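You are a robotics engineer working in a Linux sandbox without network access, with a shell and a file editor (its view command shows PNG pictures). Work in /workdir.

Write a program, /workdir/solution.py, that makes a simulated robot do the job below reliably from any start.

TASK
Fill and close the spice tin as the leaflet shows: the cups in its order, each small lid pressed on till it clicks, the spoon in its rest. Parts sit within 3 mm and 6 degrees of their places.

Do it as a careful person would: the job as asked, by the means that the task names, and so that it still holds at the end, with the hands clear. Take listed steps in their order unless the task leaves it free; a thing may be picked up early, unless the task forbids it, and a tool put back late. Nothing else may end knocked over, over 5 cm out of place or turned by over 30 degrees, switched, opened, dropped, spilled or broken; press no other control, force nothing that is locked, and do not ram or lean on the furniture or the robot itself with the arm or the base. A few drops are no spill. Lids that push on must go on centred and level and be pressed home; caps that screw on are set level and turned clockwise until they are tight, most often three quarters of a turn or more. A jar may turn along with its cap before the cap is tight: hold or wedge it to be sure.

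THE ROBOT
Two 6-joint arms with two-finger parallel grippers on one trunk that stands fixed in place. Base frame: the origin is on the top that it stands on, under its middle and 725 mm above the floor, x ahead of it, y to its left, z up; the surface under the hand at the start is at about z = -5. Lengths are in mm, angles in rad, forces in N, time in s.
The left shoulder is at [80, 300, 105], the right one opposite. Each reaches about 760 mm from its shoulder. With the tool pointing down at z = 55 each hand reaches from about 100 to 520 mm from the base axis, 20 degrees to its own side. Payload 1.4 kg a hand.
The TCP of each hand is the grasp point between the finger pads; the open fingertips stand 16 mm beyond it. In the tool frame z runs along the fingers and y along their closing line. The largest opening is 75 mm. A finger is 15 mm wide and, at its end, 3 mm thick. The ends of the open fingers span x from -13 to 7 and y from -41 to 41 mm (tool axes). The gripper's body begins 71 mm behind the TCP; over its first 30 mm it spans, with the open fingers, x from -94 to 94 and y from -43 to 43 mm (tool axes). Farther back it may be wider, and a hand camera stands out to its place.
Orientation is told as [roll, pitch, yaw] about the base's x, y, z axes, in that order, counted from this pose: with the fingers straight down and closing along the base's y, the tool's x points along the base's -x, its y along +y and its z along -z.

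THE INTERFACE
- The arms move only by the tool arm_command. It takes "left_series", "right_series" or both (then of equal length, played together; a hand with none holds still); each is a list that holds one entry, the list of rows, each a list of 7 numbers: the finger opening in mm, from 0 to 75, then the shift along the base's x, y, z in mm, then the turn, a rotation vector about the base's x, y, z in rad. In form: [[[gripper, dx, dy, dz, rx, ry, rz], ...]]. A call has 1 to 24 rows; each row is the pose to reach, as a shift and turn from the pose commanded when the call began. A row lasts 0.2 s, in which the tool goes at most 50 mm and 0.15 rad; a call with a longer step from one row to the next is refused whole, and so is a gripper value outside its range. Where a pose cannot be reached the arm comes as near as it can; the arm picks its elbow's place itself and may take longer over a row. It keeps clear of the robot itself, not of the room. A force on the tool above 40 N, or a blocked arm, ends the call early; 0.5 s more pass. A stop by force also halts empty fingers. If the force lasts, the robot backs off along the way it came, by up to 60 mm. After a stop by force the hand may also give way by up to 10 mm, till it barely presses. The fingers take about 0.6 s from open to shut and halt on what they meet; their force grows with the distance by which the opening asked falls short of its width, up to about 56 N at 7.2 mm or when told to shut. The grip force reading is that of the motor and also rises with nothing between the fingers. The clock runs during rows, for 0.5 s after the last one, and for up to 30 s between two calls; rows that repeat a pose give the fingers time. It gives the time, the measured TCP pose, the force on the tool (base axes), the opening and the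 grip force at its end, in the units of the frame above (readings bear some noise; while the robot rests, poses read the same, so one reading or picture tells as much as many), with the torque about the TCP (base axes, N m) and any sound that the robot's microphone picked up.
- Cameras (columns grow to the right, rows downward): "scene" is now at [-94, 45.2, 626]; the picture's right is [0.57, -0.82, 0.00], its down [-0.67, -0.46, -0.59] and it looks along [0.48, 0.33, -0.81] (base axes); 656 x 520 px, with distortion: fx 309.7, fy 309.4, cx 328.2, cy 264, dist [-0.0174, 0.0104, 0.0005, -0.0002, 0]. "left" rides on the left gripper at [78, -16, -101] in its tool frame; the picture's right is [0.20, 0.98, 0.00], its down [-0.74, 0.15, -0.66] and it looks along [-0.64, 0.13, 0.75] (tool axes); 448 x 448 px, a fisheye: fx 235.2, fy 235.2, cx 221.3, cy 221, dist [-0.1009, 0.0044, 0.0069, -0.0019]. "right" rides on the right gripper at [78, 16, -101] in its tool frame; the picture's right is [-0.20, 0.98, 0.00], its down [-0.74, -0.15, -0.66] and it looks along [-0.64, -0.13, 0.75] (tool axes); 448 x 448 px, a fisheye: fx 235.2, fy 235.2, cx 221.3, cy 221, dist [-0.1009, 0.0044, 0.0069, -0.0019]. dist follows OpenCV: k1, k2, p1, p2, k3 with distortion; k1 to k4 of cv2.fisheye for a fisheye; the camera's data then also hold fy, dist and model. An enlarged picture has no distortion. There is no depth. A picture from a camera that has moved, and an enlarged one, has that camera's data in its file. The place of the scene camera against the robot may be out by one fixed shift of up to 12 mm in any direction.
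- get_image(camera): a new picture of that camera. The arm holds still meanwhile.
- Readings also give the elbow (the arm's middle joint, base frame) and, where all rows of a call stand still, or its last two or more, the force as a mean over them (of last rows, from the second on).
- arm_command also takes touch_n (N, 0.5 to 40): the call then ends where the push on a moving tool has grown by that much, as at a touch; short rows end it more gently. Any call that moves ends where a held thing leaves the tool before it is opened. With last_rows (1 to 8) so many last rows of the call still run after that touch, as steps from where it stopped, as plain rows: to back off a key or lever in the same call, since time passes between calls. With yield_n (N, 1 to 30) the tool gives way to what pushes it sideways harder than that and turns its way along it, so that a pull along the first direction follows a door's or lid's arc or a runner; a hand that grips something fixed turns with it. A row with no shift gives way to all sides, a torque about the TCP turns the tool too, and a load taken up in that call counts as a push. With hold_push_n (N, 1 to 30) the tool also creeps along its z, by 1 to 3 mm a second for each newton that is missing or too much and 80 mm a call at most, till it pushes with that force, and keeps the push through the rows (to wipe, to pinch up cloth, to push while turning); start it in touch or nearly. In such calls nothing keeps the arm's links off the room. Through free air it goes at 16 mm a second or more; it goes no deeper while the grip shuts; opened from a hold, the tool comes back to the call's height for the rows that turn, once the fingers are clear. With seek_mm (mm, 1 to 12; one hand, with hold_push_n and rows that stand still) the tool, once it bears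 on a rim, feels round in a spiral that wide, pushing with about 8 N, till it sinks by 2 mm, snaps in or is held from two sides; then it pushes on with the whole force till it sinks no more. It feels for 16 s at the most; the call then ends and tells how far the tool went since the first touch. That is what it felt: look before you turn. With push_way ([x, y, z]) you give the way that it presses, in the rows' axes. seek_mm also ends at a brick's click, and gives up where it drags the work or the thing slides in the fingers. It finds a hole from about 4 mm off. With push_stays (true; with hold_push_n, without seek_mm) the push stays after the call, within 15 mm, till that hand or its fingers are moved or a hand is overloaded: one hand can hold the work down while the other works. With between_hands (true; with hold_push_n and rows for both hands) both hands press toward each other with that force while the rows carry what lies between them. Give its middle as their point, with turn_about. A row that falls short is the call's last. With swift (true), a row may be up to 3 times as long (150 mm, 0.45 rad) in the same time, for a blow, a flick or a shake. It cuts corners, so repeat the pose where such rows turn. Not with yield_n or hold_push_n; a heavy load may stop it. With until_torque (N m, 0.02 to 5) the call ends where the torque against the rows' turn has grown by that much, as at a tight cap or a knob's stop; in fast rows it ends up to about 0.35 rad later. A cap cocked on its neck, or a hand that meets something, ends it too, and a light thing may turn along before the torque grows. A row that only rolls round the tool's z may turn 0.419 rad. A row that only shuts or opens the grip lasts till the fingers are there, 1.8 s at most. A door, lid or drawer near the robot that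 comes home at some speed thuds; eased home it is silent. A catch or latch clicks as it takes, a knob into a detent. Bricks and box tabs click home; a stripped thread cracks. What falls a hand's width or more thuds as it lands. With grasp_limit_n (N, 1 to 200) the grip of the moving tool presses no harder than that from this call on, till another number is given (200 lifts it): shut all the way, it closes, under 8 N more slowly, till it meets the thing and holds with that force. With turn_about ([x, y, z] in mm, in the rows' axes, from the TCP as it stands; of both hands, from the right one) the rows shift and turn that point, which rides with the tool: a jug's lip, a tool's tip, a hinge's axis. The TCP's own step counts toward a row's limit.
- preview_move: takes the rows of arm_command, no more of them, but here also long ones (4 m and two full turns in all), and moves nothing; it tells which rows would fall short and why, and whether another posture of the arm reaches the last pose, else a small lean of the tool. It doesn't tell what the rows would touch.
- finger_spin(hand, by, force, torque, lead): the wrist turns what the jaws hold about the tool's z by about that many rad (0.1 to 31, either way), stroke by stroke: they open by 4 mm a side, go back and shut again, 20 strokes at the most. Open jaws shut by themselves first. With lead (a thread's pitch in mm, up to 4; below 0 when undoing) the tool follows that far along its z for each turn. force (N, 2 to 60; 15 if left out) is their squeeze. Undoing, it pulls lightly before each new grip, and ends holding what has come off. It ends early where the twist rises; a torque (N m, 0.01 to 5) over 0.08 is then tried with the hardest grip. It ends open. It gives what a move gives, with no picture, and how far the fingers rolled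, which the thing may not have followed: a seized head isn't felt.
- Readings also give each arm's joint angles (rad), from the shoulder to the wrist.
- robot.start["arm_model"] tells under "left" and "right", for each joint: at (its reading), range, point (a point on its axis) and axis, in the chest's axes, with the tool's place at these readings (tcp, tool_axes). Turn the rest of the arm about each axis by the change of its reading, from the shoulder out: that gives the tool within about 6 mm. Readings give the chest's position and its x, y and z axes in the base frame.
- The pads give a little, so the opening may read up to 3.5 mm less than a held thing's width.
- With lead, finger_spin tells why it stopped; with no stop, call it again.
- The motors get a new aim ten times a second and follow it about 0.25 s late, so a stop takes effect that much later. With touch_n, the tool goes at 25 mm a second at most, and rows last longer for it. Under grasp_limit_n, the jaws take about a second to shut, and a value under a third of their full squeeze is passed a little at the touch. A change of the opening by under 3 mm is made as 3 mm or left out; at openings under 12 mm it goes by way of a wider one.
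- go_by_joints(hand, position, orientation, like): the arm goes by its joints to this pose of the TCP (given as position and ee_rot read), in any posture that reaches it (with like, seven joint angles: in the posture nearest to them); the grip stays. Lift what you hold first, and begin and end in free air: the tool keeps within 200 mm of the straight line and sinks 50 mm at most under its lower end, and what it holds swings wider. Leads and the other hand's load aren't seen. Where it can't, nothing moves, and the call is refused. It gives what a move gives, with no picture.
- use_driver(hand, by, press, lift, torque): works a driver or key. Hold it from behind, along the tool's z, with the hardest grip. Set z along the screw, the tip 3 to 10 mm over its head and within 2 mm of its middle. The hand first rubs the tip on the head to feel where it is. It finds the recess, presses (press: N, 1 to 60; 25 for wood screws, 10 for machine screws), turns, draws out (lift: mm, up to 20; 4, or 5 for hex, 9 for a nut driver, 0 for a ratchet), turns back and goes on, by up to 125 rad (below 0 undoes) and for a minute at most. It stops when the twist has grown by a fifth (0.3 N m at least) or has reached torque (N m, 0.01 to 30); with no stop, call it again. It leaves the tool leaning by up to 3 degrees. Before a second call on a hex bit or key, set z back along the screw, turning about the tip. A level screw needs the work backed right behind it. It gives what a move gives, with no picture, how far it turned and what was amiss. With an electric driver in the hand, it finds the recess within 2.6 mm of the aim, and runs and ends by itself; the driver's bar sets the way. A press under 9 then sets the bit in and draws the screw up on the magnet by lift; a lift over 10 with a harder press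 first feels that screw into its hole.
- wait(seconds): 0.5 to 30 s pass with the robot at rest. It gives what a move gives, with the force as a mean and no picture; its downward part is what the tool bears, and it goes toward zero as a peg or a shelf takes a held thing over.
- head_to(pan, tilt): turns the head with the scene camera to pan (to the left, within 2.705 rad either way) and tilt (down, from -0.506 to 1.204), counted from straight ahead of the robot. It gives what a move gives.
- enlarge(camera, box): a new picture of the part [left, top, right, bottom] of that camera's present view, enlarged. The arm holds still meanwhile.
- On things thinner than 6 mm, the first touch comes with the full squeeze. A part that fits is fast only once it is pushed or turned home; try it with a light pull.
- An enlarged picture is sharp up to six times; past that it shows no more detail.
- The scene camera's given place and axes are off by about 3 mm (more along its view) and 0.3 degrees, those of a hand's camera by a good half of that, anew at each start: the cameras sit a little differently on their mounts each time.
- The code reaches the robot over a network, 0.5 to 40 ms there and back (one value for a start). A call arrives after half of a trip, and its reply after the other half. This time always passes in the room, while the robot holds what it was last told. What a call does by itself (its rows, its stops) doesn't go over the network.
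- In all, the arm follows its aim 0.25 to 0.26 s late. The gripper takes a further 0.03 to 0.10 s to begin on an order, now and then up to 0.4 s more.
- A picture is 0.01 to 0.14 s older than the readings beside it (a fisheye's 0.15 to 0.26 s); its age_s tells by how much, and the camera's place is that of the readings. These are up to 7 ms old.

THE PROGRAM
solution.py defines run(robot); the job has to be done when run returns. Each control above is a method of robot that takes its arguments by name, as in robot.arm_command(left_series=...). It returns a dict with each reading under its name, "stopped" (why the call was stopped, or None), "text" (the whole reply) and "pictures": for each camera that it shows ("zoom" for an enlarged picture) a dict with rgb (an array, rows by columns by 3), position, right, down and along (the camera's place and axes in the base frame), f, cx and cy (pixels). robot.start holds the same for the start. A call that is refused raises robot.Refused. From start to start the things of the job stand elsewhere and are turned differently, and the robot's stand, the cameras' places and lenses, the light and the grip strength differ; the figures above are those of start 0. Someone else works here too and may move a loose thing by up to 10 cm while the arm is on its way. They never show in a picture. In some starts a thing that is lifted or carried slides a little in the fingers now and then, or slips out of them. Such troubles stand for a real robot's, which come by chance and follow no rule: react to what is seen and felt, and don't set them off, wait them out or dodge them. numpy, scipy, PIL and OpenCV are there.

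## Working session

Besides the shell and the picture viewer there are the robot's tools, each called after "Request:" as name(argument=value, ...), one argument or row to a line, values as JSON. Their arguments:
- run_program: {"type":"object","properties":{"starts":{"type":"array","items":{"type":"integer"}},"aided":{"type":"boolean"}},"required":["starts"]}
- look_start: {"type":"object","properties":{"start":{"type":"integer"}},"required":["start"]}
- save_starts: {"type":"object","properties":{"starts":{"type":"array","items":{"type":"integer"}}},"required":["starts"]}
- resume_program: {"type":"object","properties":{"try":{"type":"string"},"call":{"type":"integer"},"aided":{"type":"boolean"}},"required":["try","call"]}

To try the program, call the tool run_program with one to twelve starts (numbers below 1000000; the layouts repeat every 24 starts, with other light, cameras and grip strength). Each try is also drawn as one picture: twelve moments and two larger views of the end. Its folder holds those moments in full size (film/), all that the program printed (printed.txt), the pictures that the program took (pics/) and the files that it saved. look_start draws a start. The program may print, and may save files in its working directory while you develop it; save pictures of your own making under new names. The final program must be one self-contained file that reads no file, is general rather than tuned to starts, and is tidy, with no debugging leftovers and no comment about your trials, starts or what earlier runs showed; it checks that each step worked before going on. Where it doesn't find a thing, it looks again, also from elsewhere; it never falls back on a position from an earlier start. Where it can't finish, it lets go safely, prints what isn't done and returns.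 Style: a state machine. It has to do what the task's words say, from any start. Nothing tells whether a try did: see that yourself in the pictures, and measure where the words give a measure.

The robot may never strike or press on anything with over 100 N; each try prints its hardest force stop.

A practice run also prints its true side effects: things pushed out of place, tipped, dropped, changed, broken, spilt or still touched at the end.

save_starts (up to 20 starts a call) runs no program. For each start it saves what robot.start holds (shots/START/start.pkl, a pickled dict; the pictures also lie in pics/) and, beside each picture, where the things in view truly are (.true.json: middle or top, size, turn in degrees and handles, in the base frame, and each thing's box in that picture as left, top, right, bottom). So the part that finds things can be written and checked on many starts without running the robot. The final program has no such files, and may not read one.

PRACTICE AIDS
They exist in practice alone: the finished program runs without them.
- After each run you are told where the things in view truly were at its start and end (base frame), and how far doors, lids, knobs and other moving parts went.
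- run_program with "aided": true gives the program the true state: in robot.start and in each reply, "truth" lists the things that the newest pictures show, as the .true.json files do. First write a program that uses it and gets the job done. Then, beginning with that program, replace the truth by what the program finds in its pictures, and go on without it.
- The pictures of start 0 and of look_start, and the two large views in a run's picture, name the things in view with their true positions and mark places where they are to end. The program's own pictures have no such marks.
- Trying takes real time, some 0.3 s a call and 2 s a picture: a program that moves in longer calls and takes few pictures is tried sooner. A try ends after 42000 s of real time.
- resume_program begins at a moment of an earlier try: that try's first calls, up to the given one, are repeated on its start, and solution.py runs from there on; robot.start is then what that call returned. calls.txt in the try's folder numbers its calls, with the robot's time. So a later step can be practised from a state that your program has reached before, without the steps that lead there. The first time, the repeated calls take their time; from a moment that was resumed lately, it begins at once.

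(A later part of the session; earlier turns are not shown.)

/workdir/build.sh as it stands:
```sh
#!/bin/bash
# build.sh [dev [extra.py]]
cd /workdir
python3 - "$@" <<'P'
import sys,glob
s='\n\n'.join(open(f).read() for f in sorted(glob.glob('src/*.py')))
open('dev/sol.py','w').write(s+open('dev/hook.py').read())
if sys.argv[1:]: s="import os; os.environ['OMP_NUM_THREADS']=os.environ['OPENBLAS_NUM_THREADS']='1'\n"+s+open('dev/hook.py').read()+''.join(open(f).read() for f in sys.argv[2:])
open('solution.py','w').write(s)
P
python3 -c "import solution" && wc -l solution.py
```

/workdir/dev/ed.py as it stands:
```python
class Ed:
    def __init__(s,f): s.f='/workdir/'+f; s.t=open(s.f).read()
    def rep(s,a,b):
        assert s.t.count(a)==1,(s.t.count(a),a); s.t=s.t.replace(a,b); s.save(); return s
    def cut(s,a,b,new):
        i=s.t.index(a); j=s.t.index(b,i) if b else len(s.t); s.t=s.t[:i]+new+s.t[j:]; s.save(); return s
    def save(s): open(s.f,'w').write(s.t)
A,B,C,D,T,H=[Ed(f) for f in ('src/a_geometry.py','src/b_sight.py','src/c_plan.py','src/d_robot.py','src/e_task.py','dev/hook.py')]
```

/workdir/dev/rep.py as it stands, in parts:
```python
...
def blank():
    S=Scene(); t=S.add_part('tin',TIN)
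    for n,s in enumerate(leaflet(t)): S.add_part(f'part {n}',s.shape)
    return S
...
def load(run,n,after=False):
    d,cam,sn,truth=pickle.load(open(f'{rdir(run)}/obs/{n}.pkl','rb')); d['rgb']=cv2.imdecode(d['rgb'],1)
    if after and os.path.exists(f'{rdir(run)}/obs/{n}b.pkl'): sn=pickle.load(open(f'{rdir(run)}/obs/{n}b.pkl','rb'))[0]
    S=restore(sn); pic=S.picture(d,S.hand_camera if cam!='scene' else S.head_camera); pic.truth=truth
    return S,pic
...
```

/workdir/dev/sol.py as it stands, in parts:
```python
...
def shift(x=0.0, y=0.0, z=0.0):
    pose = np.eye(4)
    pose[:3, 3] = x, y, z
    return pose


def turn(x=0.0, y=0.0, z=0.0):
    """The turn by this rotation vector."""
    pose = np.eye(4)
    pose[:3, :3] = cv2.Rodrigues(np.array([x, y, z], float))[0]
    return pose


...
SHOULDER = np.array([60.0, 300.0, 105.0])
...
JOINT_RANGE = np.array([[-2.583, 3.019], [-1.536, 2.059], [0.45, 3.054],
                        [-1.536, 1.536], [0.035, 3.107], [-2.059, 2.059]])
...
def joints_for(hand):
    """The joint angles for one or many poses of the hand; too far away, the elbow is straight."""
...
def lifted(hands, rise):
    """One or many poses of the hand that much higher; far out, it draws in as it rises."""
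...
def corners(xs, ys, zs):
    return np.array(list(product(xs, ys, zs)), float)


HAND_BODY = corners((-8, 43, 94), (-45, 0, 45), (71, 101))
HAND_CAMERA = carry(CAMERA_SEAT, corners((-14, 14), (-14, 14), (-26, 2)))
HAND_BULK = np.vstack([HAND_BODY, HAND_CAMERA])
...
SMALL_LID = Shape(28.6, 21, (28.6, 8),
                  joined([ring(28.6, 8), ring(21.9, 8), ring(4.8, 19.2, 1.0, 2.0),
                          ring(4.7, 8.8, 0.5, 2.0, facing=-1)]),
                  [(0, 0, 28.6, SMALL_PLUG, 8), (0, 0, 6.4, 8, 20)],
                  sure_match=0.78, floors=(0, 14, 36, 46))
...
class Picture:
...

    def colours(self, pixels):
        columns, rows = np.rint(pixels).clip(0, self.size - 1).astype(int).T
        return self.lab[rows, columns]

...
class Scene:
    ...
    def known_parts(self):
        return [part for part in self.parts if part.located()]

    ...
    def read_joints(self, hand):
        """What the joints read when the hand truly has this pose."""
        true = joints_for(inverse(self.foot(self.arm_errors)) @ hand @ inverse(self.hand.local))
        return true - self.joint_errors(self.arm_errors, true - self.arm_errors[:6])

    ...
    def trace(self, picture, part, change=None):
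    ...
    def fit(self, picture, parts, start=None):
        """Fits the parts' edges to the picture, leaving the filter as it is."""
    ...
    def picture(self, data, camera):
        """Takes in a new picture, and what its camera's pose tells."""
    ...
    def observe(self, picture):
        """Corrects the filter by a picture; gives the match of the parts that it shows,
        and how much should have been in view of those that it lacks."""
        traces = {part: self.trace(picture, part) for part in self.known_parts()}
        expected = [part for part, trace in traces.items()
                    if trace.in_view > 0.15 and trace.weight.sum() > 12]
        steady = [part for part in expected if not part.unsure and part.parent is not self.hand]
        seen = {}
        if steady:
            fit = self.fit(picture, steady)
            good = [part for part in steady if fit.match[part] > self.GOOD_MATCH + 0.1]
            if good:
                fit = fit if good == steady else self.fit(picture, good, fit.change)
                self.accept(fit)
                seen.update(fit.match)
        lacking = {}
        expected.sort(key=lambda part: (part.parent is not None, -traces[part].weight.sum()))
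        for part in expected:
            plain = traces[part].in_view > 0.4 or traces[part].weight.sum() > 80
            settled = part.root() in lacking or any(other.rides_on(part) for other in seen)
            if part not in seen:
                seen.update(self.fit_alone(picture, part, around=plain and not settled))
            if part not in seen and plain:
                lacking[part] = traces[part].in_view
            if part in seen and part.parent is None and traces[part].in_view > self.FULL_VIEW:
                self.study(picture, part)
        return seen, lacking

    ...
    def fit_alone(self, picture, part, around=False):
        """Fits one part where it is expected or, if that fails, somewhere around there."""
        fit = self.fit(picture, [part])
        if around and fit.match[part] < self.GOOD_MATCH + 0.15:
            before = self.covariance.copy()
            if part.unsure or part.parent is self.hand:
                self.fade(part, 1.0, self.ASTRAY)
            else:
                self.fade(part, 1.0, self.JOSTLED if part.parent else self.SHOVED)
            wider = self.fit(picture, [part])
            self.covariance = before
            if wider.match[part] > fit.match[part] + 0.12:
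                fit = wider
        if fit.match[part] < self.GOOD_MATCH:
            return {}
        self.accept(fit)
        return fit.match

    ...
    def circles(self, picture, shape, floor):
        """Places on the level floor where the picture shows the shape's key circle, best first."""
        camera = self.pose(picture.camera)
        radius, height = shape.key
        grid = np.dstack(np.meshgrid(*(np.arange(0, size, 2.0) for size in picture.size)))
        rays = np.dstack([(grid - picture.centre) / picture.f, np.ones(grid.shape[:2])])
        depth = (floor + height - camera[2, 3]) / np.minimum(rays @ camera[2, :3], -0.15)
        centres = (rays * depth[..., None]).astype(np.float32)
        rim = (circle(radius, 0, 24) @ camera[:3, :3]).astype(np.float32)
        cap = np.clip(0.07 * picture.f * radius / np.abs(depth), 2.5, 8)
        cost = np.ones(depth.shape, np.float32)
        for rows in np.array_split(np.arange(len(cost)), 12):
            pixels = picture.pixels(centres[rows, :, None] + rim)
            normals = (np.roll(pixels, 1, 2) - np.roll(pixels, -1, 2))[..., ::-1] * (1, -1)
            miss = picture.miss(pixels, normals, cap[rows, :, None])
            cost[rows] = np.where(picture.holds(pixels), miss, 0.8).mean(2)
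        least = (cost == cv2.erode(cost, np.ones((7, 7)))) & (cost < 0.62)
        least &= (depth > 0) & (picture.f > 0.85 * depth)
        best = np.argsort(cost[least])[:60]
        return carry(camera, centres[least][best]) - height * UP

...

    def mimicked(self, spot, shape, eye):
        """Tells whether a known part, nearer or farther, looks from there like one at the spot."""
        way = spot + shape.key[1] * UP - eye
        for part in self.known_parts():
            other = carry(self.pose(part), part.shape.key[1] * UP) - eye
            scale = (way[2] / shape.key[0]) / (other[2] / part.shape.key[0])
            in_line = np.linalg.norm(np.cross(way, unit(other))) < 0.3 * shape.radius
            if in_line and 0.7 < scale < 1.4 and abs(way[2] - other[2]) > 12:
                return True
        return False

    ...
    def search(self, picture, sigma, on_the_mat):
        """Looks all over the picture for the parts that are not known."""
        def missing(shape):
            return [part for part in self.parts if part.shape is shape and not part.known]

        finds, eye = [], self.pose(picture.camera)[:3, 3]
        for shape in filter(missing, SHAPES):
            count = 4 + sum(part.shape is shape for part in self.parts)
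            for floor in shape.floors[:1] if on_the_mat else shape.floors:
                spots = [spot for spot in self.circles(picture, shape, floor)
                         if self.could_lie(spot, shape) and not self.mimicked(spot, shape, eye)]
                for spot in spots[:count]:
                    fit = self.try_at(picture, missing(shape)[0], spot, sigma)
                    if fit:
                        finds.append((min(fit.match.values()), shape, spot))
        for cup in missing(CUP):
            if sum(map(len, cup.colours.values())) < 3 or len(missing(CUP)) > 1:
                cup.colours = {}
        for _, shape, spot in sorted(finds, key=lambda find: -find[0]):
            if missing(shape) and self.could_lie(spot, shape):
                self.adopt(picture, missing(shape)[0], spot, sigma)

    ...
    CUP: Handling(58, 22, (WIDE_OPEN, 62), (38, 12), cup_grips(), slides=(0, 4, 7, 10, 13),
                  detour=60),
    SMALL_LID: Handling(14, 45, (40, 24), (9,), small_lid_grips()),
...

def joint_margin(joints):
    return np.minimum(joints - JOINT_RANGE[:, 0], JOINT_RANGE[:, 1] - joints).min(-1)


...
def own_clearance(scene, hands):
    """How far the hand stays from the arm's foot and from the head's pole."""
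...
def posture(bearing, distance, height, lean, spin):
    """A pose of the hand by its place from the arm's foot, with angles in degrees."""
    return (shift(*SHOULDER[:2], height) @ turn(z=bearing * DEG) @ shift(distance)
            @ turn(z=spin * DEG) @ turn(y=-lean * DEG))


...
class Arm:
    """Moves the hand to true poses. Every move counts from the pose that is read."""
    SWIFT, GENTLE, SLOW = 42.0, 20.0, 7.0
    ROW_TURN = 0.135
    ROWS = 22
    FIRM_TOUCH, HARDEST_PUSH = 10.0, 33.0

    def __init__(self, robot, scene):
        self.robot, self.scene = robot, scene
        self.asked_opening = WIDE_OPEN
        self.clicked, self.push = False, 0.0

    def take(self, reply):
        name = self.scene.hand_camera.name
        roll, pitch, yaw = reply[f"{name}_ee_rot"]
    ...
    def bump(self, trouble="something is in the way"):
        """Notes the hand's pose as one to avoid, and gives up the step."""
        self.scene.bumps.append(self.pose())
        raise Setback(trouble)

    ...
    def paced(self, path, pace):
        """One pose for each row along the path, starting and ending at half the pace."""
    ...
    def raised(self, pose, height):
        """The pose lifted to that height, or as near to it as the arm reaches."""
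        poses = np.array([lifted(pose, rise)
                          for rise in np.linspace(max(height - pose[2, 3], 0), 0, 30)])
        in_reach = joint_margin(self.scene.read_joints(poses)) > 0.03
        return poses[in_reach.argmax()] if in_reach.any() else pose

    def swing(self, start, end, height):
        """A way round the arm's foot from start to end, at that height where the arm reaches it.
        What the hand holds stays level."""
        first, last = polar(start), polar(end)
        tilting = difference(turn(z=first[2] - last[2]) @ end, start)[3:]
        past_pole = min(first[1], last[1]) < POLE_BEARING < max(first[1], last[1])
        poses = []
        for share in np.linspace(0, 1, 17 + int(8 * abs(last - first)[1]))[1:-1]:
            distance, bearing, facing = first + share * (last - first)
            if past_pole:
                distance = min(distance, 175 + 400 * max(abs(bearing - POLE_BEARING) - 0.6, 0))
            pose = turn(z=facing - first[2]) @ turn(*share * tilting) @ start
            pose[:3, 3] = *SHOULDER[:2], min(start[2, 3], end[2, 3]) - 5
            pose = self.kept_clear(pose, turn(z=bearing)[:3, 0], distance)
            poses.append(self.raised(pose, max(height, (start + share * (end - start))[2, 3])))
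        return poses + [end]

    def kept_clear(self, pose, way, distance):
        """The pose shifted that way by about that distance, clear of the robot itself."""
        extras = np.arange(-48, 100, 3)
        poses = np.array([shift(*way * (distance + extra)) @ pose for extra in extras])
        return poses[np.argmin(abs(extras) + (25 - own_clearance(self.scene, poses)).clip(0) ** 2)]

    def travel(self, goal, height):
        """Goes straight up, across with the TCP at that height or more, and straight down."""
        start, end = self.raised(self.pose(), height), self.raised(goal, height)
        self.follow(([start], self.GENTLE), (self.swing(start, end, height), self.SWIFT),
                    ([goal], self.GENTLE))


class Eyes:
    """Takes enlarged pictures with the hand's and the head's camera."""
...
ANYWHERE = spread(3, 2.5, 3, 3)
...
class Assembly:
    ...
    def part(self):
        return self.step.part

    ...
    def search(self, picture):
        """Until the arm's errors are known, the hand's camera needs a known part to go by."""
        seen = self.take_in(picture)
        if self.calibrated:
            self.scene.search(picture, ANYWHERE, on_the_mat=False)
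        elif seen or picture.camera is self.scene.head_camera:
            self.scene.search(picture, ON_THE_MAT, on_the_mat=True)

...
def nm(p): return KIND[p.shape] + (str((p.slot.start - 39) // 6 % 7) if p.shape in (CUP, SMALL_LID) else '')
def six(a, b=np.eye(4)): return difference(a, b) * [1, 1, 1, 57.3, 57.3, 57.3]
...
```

View /workdir/pics/a.png

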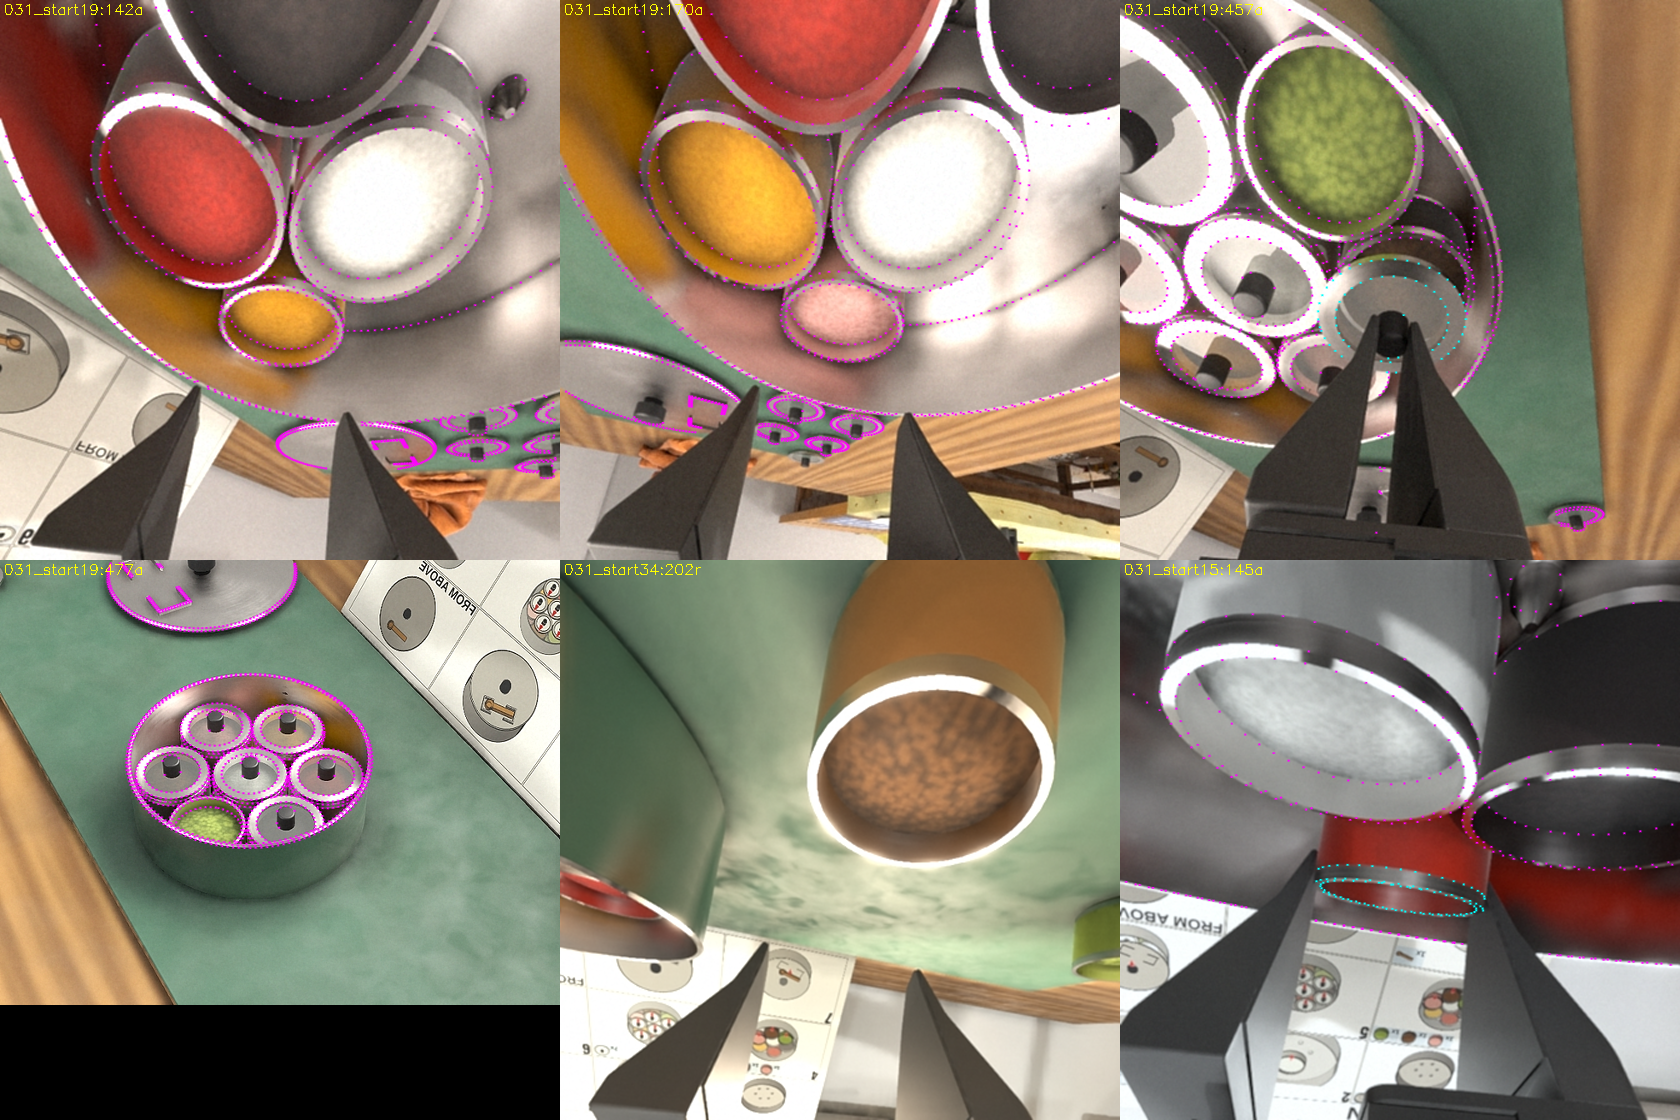

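```bash
cd /workdir/dev
cat > e44.py <<'E'
from ed import *
A.rep('corners((-14, 14), (-14, 14), (-26, 2))','corners((-14, 0, 14), (-14, 14), (-26, -17, -7, 2))')
B.rep('''        traces = {part: self.trace(picture, part) for part in self.known_parts()}
        expected''','''        camera = self.pose(picture.camera)
        traces = {part: self.trace(picture, part) for part in self.known_parts()
                  if np.linalg.norm((self.pose(part) - camera)[:3, 3]) < picture.range(part)}
        expected''')
B.rep('''    def colours(self, pixels):''','''    def range(self, part):
        """How far away the part may be for the picture to tell whether it is there."""
        return np.inf if self.camera.parent is None else 300 + part.shape.radius

    def colours(self, pixels):''')
B.rep('''            if in_line and 0.7 < scale < 1.4 and abs(way[2] - other[2]) > 12:
''','''            stacked = part.shape is not shape and abs(way[2] - other[2]) < 12
            if in_line and 0.7 < scale < 1.4 and not stacked:
''')
B.rep('''        fit = self.fit(picture, [part])
        return fit if trust * fit.match[part] > part.shape.sure_match else None
''','''        fit = self.fit(picture, [part])
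        if self.mimicked(self.pose(part, fit.change)[:3, 3], part.shape, picture):
            return None
        return fit if trust * fit.match[part] > part.shape.sure_match else None
''')
B.rep('''    def mimicked(self, spot, shape, eye):
        """Tells whether a known part, nearer or farther, looks from there like one at the spot."""
''','''    def mimicked(self, spot, shape, picture):
        """Tells whether a known part, nearer or farther, looks like one at the spot."""
        eye = self.pose(picture.camera)[:3, 3]
''')
B.rep('''        finds, eye = [], self.pose(picture.camera)[:3, 3]
''','''        finds = []
''')
B.rep('self.mimicked(spot, shape, eye)]','self.mimicked(spot, shape, picture)]')
C.rep('detour=60','detour=12')
C.rep('''def joint_margin(joints):
    return np.minimum(joints - JOINT_RANGE[:, 0], JOINT_RANGE[:, 1] - joints).min(-1)
''','''def joint_margin(joints, which=slice(None)):
    return np.minimum(joints - JOINT_RANGE[:, 0], JOINT_RANGE[:, 1] - joints)[..., which].min(-1)
''')
D.rep('joint_margin(self.scene.read_joints(poses)) > 0.03','joint_margin(self.scene.read_joints(poses), self.LIFTING_JOINTS) > 0.03')
D.rep('''    ROWS = 22
''','''    ROWS = 22
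    LIFTING_JOINTS = slice(1, 4)
''')
D.rep('self.kept_clear(pose, turn(z=bearing)[:3, 0], distance)','self.kept_clear(pose, bearing, distance)')
D.cut('    def kept_clear','    def travel(','''    def kept_clear(self, pose, bearing, distance):
        """The pose shifted about so far that way, off the robot itself and its foot's stops."""
        extras = np.arange(-48, 100, 3)
        poses = np.array([shift(*turn(z=bearing)[:3, 0] * (distance + extra)) @ pose
                          for extra in extras])
        pose = poses[np.argmin(abs(extras) + (25 - own_clearance(self.scene, poses)).clip(0) ** 2)]
        foot = np.unwrap([-bearing, self.scene.read_joints(pose)[0]])[1]
        beyond = foot - np.clip(foot, *JOINT_RANGE[0] + (0.03, -0.03))
        return shift(*SHOULDER) @ turn(z=beyond) @ shift(*-SHOULDER) @ pose

''')
D.rep('''                    ([goal], self.GENTLE))
''','''                    ([goal], self.GENTLE))
        if self.push > self.FIRM_TOUCH and self.pose()[2, 3] > goal[2, 3] + 5:
            self.bump()
''')
E
python3 e44.py; cd ..; ./build.sh dev; cd dev; cat > t41.py <<'E'
from rep import *
for n in (477,479,572):
    S,pic=load('031_start19',n)
    for p in S.parts:
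        if nm(p)=='l6': p.known=False
    b=S.known_parts(); S.observe(pic); S.search(pic,ANYWHERE,False); print(n,[(nm(p),six(S.pose(p))) for p in S.known_parts() if p not in b],[round(S.pose(p)[2,3]) for p in b if p.shape is SMALL_LID])
E
python3 t41.py; cat > t42.py <<'E'
# offline check of swings between random plausible poses
from t21 import *
class R: pass
R=np.random.default_rng(0); S=blank(); S.joints=np.array([0,.4,1.3,1.3,1.57,0]); arm=Arm(None,S); bad=0; t=time.time()
def rnd():
    while 1:
        r=R.uniform(110,690); p=(R.choice([R.uniform(-88,155),R.uniform(-190,-135),R.uniform(130,160)],p=[.6,.2,.2]),r,R.uniform(25,80),R.uniform(0,52),R.uniform(-118,118)); h=posture(*p)
        if joint_margin(joints_for(np.array([h,lifted(h,100-h[2,3])]))).min()>.05 and own_clearance(S,h)>15 and (p[0]>-88 or r<300): return p,h
for k in range(300):
    (p,a),(q,b)=rnd(),rnd(); s,e=arm.raised(a,105),arm.raised(b,105); P=np.array(arm.paced([s]+arm.swing(s,e,105),42)); J=joints_for(P)
    m,o,z,st=joint_margin(J).min(),own_clearance(S,P).min(),P[:,2,3].min(),np.abs(np.diff(J,axis=0)).max() if len(J)>1 else 0
    if m<0 or o<12 or z<92 or st>.6: bad+=1; print(np.round(p),np.round(q),'m%.2f j%d own %.0f z%.0f step %.2f'%(m,np.minimum(J-JOINT_RANGE[:,0],JOINT_RANGE[:,1]-J).min(0).argmin(),o,z,st),len(P))
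print(bad,time.time()-t)
E
python3 t42.py | tail -40
```

```text
1917 solution.py
477 [] [34, 34, 34, 34, 34, 33]
479 [('l6', array([600. , 668.2,   0.1,  -0. ,  -0.2, -35.9]))] [34, 34, 34, 34, 34, 33]
572 [] [33, 33, 34, 33, 33, 33]
[-83. 435.  46.   9. -28.] [-137.  196.   56.    4.   81.] m0.23 j3 own 11 z105 step 0.27 15
[ 15. 447.  44.   2. 114.] [-86. 565.  58.  39.   8.] m-0.26 j3 own 109 z100 step 0.18 29
[-147.  246.   51.   43.   23.] [-73. 526.  66.  45.  66.] m0.13 j2 own -13 z105 step 0.35 25
[-86. 497.  80.  51.  35.] [-141.  162.   65.    4.   27.] m0.30 j3 own -33 z105 step 0.20 19
4 13.47779369354248
```

```bash
cd /workdir; ls; ls runs | tail -20; wc -l src/*.py solution.py; cat build.sh
```

```text
build.sh
dev
lg.sh
mont.py
pics
runs
shots
solution.py
src
start0
024_start98
024_start99
025_start12
025_start13
025_start14
025_start15
025_start17
025_start18
025_start19
025_start20
025_start21
025_start22
026_start15
027_start19
029_start22
030_start22
031_start15
031_start19
031_start22
031_start34
   281 src/a_geometry.py
   658 src/b_sight.py
   252 src/c_plan.py
   185 src/d_robot.py
   467 src/e_task.py
  1917 solution.py
  3760 total
#!/bin/bash
# build.sh [dev [extra.py]]
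cd /workdir
python3 - "$@" <<'P'
import sys,glob
s='\n\n'.join(open(f).read() for f in sorted(glob.glob('src/*.py')))
open('dev/sol.py','w').write(s+open('dev/hook.py').read())
if sys.argv[1:]: s="import os; os.environ['OMP_NUM_THREADS']=os.environ['OPENBLAS_NUM_THREADS']='1'\n"+s+open('dev/hook.py').read()+''.join(open(f).read() for f in sys.argv[2:])
open('solution.py','w').write(s)
P
python3 -c "import solution" && wc -l solution.py
```

```bash
cd /workdir; cat src/a_geometry.py
```

```text
"""Fills and closes the spice tin as its leaflet shows.

The head camera finds the mat and the parts on it. One Kalman filter then keeps their poses, the
errors of the arm and the seats of both cameras, and is corrected by fitting the parts' edges to
every picture. A state machine takes each part, aligns it by sight, sets or presses it home and
checks it.

Lengths are in mm and angles in rad. The work frame is the base frame with z = 0 on the mat. The arm
that is nearer to the mat does the job; for the right arm, all is mirrored to the left.
The hand frame has its origin at the TCP, x away from the camera and z towards the wrist.
"""
import re
from contextlib import suppress
from dataclasses import dataclass, field
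from enum import Enum, auto
from itertools import product

import cv2
import numpy as np
from scipy.optimize import linear_sum_assignment
from scipy.spatial import ConvexHull

# ---------------------------------------------------------------- rigid motions

UP = np.array([0.0, 0.0, 1.0])
DEG = np.pi / 180


def shift(x=0.0, y=0.0, z=0.0):
    pose = np.eye(4)
    pose[:3, 3] = x, y, z
    return pose


def turn(x=0.0, y=0.0, z=0.0):
    """The turn by this rotation vector."""
    pose = np.eye(4)
    pose[:3, :3] = cv2.Rodrigues(np.array([x, y, z], float))[0]
    return pose


def motion(six):
    return shift(*six[:3]) @ turn(*six[3:])


def inverse(pose):
    back = np.eye(4)
    back[:3, :3] = pose[:3, :3].T
    back[:3, 3] = -pose[:3, 3] @ pose[:3, :3]
    return back


def carry(pose, points):
    return np.asarray(points, float) @ pose[:3, :3].T + pose[:3, 3]


def difference(target, source):
    """The shift and the rotation vector, in the outer axes, that lead from source to target."""
    spin = cv2.Rodrigues(target[:3, :3] @ source[:3, :3].T)[0].ravel()
    return np.r_[target[:3, 3] - source[:3, 3], spin]


def displaced(pose, six):
    """The pose shifted, and turned about its own origin, in the outer axes."""
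    moved = turn(*six[3:]) @ pose
    moved[:3, 3] = pose[:3, 3] + six[:3]
    return moved


def mirrored(pose, side):
    """The pose as it is for side 1, its mirror image from left to right for side -1."""
    signs = np.array([1, side, 1, 1])
    return pose * np.outer(signs, signs)


def heading(pose):
    return np.arctan2(-pose[0, 1], pose[1, 1])


def slant(pose):
    return np.arccos(np.clip(pose[2, 2], -1, 1))


def unit(vectors):
    return vectors / (np.linalg.norm(vectors, axis=-1, keepdims=True) + 1e-12)


def circle(radius, z, count):
    angles = np.arange(count) * 2 * np.pi / count
    return np.c_[radius * np.cos(angles), radius * np.sin(angles), np.full(count, float(z))]


# ---------------------------------------------------------------- the arm and its hand

SHOULDER = np.array([60.0, 300.0, 105.0])
SHOULDER_OFFSET, UPPER_ARM, WRIST_DROP = 20.0, 264.0, 74.04
FOREARM, FOREARM_BEND = np.hypot(245, 60), np.arctan2(60, 245)
WRIST = np.array([44.0, 0.0, 166.3])
JOINT_RANGE = np.array([[-2.583, 3.019], [-1.536, 2.059], [0.45, 3.054],
                        [-1.536, 1.536], [0.035, 3.107], [-2.059, 2.059]])
CAMERA_SEAT = motion([-78.42, -15.28, 100.8, 1.6353, 2.0068, 0.751])
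WIDE_OPEN = 75.0
TIP = -16.0


def links(q):
    """The frames of the shoulder, the elbow, the wrist's pitch joint and the hand."""
    shoulder = shift(*SHOULDER) @ turn(z=-q[0]) @ shift(x=SHOULDER_OFFSET) @ turn(y=q[1])
    elbow = shoulder @ shift(z=UPPER_ARM) @ turn(y=q[2] - FOREARM_BEND)
    pitch = elbow @ shift(z=FOREARM) @ turn(y=q[3] + FOREARM_BEND - np.pi)
    hand = pitch @ shift(z=-WRIST_DROP) @ turn(x=q[4] - np.pi / 2) @ turn(z=q[5]) @ shift(*-WRIST)
    return shoulder, elbow, pitch, hand


def joints_for(hand):
    """The joint angles for one or many poses of the hand; too far away, the elbow is straight."""
    x, y, z = (hand[..., :3, :3] @ WRIST + hand[..., :3, 3] - SHOULDER).T
    bearing = np.arctan2(y, x)
    ahead, left, up = np.moveaxis(hand[..., :3, :3], (-2, -1), (0, 1))
    across = left * np.cos(bearing) - ahead * np.sin(bearing)
    pitch = np.arctan2(ahead[2] * np.cos(bearing) + left[2] * np.sin(bearing), up[2])
    out = np.hypot(x, y) - SHOULDER_OFFSET + WRIST_DROP * np.sin(pitch)
    high = z + WRIST_DROP * np.cos(pitch)
    cosine = (out ** 2 + high ** 2 - UPPER_ARM ** 2 - FOREARM ** 2) / (2 * UPPER_ARM * FOREARM)
    bend = np.arccos(np.clip(cosine, -1, 1))
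    rise = np.arctan2(out, high) - np.arctan2(np.sin(bend), UPPER_ARM / FOREARM + np.cos(bend))
    elbow = bend + FOREARM_BEND
    return np.array([-bearing, rise, elbow, pitch + np.pi - rise - elbow,
                     np.arccos(np.clip(across[2], -1, 1)), np.arctan2(across[0], across[1])]).T


def polar(hand):
    """The hand's distance and bearing from the arm's foot, and its heading. The angles count on
    past half a turn where the joints do."""
    x, y, _ = hand[:3, 3] - SHOULDER
    q = joints_for(hand)
    angles = np.unwrap([(-q[0], q[5] - q[0]), (np.arctan2(y, x), heading(hand))], axis=0)[1]
    return np.r_[np.hypot(x, y), angles]


def lifted(hands, rise):
    """One or many poses of the hand that much higher; far out, it draws in as it rises."""
    outward = (hands[..., :3, 3] - SHOULDER) * (1, 1, 0)
    slope = np.clip((np.linalg.norm(outward, axis=-1, keepdims=True) - 580) / 100, 0, 0.4)
    moved = hands.copy()
    moved[..., :3, 3] += rise * (UP - slope * unit(outward))
    return moved


def finger_span(z):
    """The near and the far edge of a finger at this height of the hand frame."""
    return -5.2 - 0.08 * (z - TIP), 6.4 + 0.83 * (z - TIP)


def finger_points(opening, side, heights, across=2):
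    """Points on the inner and the outer face of a finger at these heights of the hand frame."""
    points = []
    for z in heights:
        thickness = np.interp(z, [TIP, 0, 12, 25, 50, 70], [2.7, 4.3, 6.3, 11.5, 27, 27])
        for x in np.linspace(*finger_span(z), across):
            points += [(x, side * opening / 2, z), (x, side * (opening / 2 + thickness), z)]
    return np.array(points)


def corners(xs, ys, zs):
    return np.array(list(product(xs, ys, zs)), float)


HAND_BODY = corners((-8, 43, 94), (-45, 0, 45), (71, 101))
HAND_CAMERA = carry(CAMERA_SEAT, corners((-14, 0, 14), (-14, 14), (-26, -17, -7, 2)))
HAND_BULK = np.vstack([HAND_BODY, HAND_CAMERA])


# ---------------------------------------------------------------- the parts

@dataclass
class Edge:
    """A curve on a part. A rounded one shows only where it is the part's outline."""
    points: np.ndarray
    steps: np.ndarray
    outward: np.ndarray
    rounding: np.ndarray
    weight: np.ndarray

    def seen_from(self, eye):
        """Where the points appear from there, and which of them are edges at all."""
        side = unit(np.cross(self.steps, eye - self.points))
        facing = (side * self.outward).sum(1)
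        return (self.points + (self.rounding * np.sign(facing))[:, None] * side,
                (self.rounding == 0) | (np.abs(facing) > 0.7))


def edge(points, steps, outward, rounding, weight):
    ones = np.ones(len(points))
    return Edge(points, steps * ones[:, None], unit(outward * ones[:, None]),
                rounding * ones, weight * ones)


def ring(radius, z, weight=1.0, rounding=0.0, at=(0, 0, 0), facing=1):
    points = circle(radius, 0, max(20, int(np.pi * radius)))
    steps = (np.roll(points, -1, 0) - np.roll(points, 1, 0)) / 2
    return edge(points + at + z * UP, steps, unit(points) + facing * UP, rounding, weight)


def line(start, end, weight=1.0, rounding=0.0, outward=UP):
    span = np.subtract(end, start)
    count = max(3, int(np.linalg.norm(span) / 1.5))
    points = start + np.outer(np.arange(count) + 0.5, span / count)
    return edge(points, span / count, np.array(outward, float), rounding, weight)


def joined(edges):
    return Edge(*(np.concatenate(column) for column in zip(*(vars(e).values() for e in edges))))


@dataclass(eq=False)
class Shape:
    """A kind of part, with its origin under the middle of its key circle."""
    radius: float
    height: float
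    key: tuple             # radius and height of the circle by which it is found
    edges: Edge
    tubes: list            # its solid: x, inner radius, outer radius, bottom, top
    period: float = 0.0    # the turn after which it looks the same; 0 if it is round
    marks: Edge = None     # the edges that tell its spin
    sure_match: float = 0.62
    floors: tuple = (0, 14, 36)    # the heights at which it is sought once it has been lost


CUP_HEIGHT, FILL_HEIGHT, TIN_HEIGHT, TIN_FLOOR, TIN_INSIDE = 34.0, 24.0, 64.0, 4.0, 91.0
SMALL_PLUG, BIG_PLUG, BIG_LID_TOP = 5.0, 6.0, 11.0
STUD_CIRCLE, CUP_CIRCLE = 34.64, 60.0
REST_X, REST_TOP, SPOON_MIDDLE = -52.0, 15.0, -29.0
MAT_CORNER = np.array([161.0, 431.0])    # from the mat's middle, to the back and to the left


def stud_edges():
    return [ring(4.6, TIN_FLOOR + 1, 0.6, at=at) for at in circle(STUD_CIRCLE, 0, 6)]


def rest_edges():
    edges = []
    for end, (wide, long) in product((-1, 1), ((14.9, 44.3), (17.2, 46.6))):
        path = [(REST_X + x, end * y, REST_TOP)
                for x, y in ((-wide, 18), (-wide, long), (wide, long), (wide, 18))]
        edges += [line(a, b, 0.7) for a, b in zip(path, path[1:])]
    return edges


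def handle_edges():
    edges = []
    for rise in (-1, 1):
        z = 5.6 + 3.8 * rise
        edges += [line((-67, 3.5 * side, z), (-14, 3.5 * side, z), 1.0, 2.0, (0, side, rise))
                  for side in (-1, 1)]
        edges.append(line((-68, -3, z), (-68, 3, z), 2.0, 2.0, (-1, 0, rise)))
    return edges


TIN = Shape(94, TIN_HEIGHT, (92.5, TIN_HEIGHT),
            joined([ring(94, 62.8, 0.7), ring(92.8, TIN_HEIGHT), ring(TIN_INSIDE, TIN_HEIGHT),
                    ring(TIN_INSIDE, TIN_FLOOR, 0.3), *stud_edges()]),
            [(0, TIN_INSIDE, 93.2, 0, TIN_HEIGHT)], 60 * DEG, joined(stud_edges()), floors=(0,))
CUP = Shape(29, CUP_HEIGHT, (28, CUP_HEIGHT),
            joined([ring(29, CUP_HEIGHT), ring(26.8, CUP_HEIGHT), ring(29, 30, 0.7),
                    ring(26.8, FILL_HEIGHT, 0.3), ring(29, 5, 0.5)]),
            [(0, 26.8, 29, FILL_HEIGHT, CUP_HEIGHT), (0, 0, 29, 0, FILL_HEIGHT)])
SMALL_LID = Shape(28.6, 21, (28.6, 8),
                  joined([ring(28.6, 8), ring(21.9, 8), ring(4.8, 19.2, 1.0, 2.0),
                          ring(4.7, 8.8, 0.5, 2.0, facing=-1)]),
                  [(0, 0, 28.6, SMALL_PLUG, 8), (0, 0, 6.4, 8, 20)],
                  sure_match=0.78, floors=(0, 14, 36, 46))
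BIG_LID = Shape(95, 33, (94.5, 9.5),
                joined([ring(95, 8.5), ring(93.3, BIG_LID_TOP, 0.7), ring(11.8, 31, 1.5, 2.0),
                        *rest_edges()]),
                [(0, 0, 94, BIG_PLUG, 10), (0, 0, 13, 17, 32)], 2 * np.pi, joined(rest_edges()))
SPOON = Shape(12, 11, (11, 11),
              joined([ring(12, 11), ring(10, 11, 0.5), *handle_edges()]),
              [(0, 0, 9, 0, 10)] + [(x, 0, 4.5, 1, 10) for x in range(-64, -10, 8)],
              2 * np.pi, joined(handle_edges()), sure_match=0.7, floors=(0, 69))
SHAPES = TIN, CUP, SMALL_LID, BIG_LID, SPOON
```

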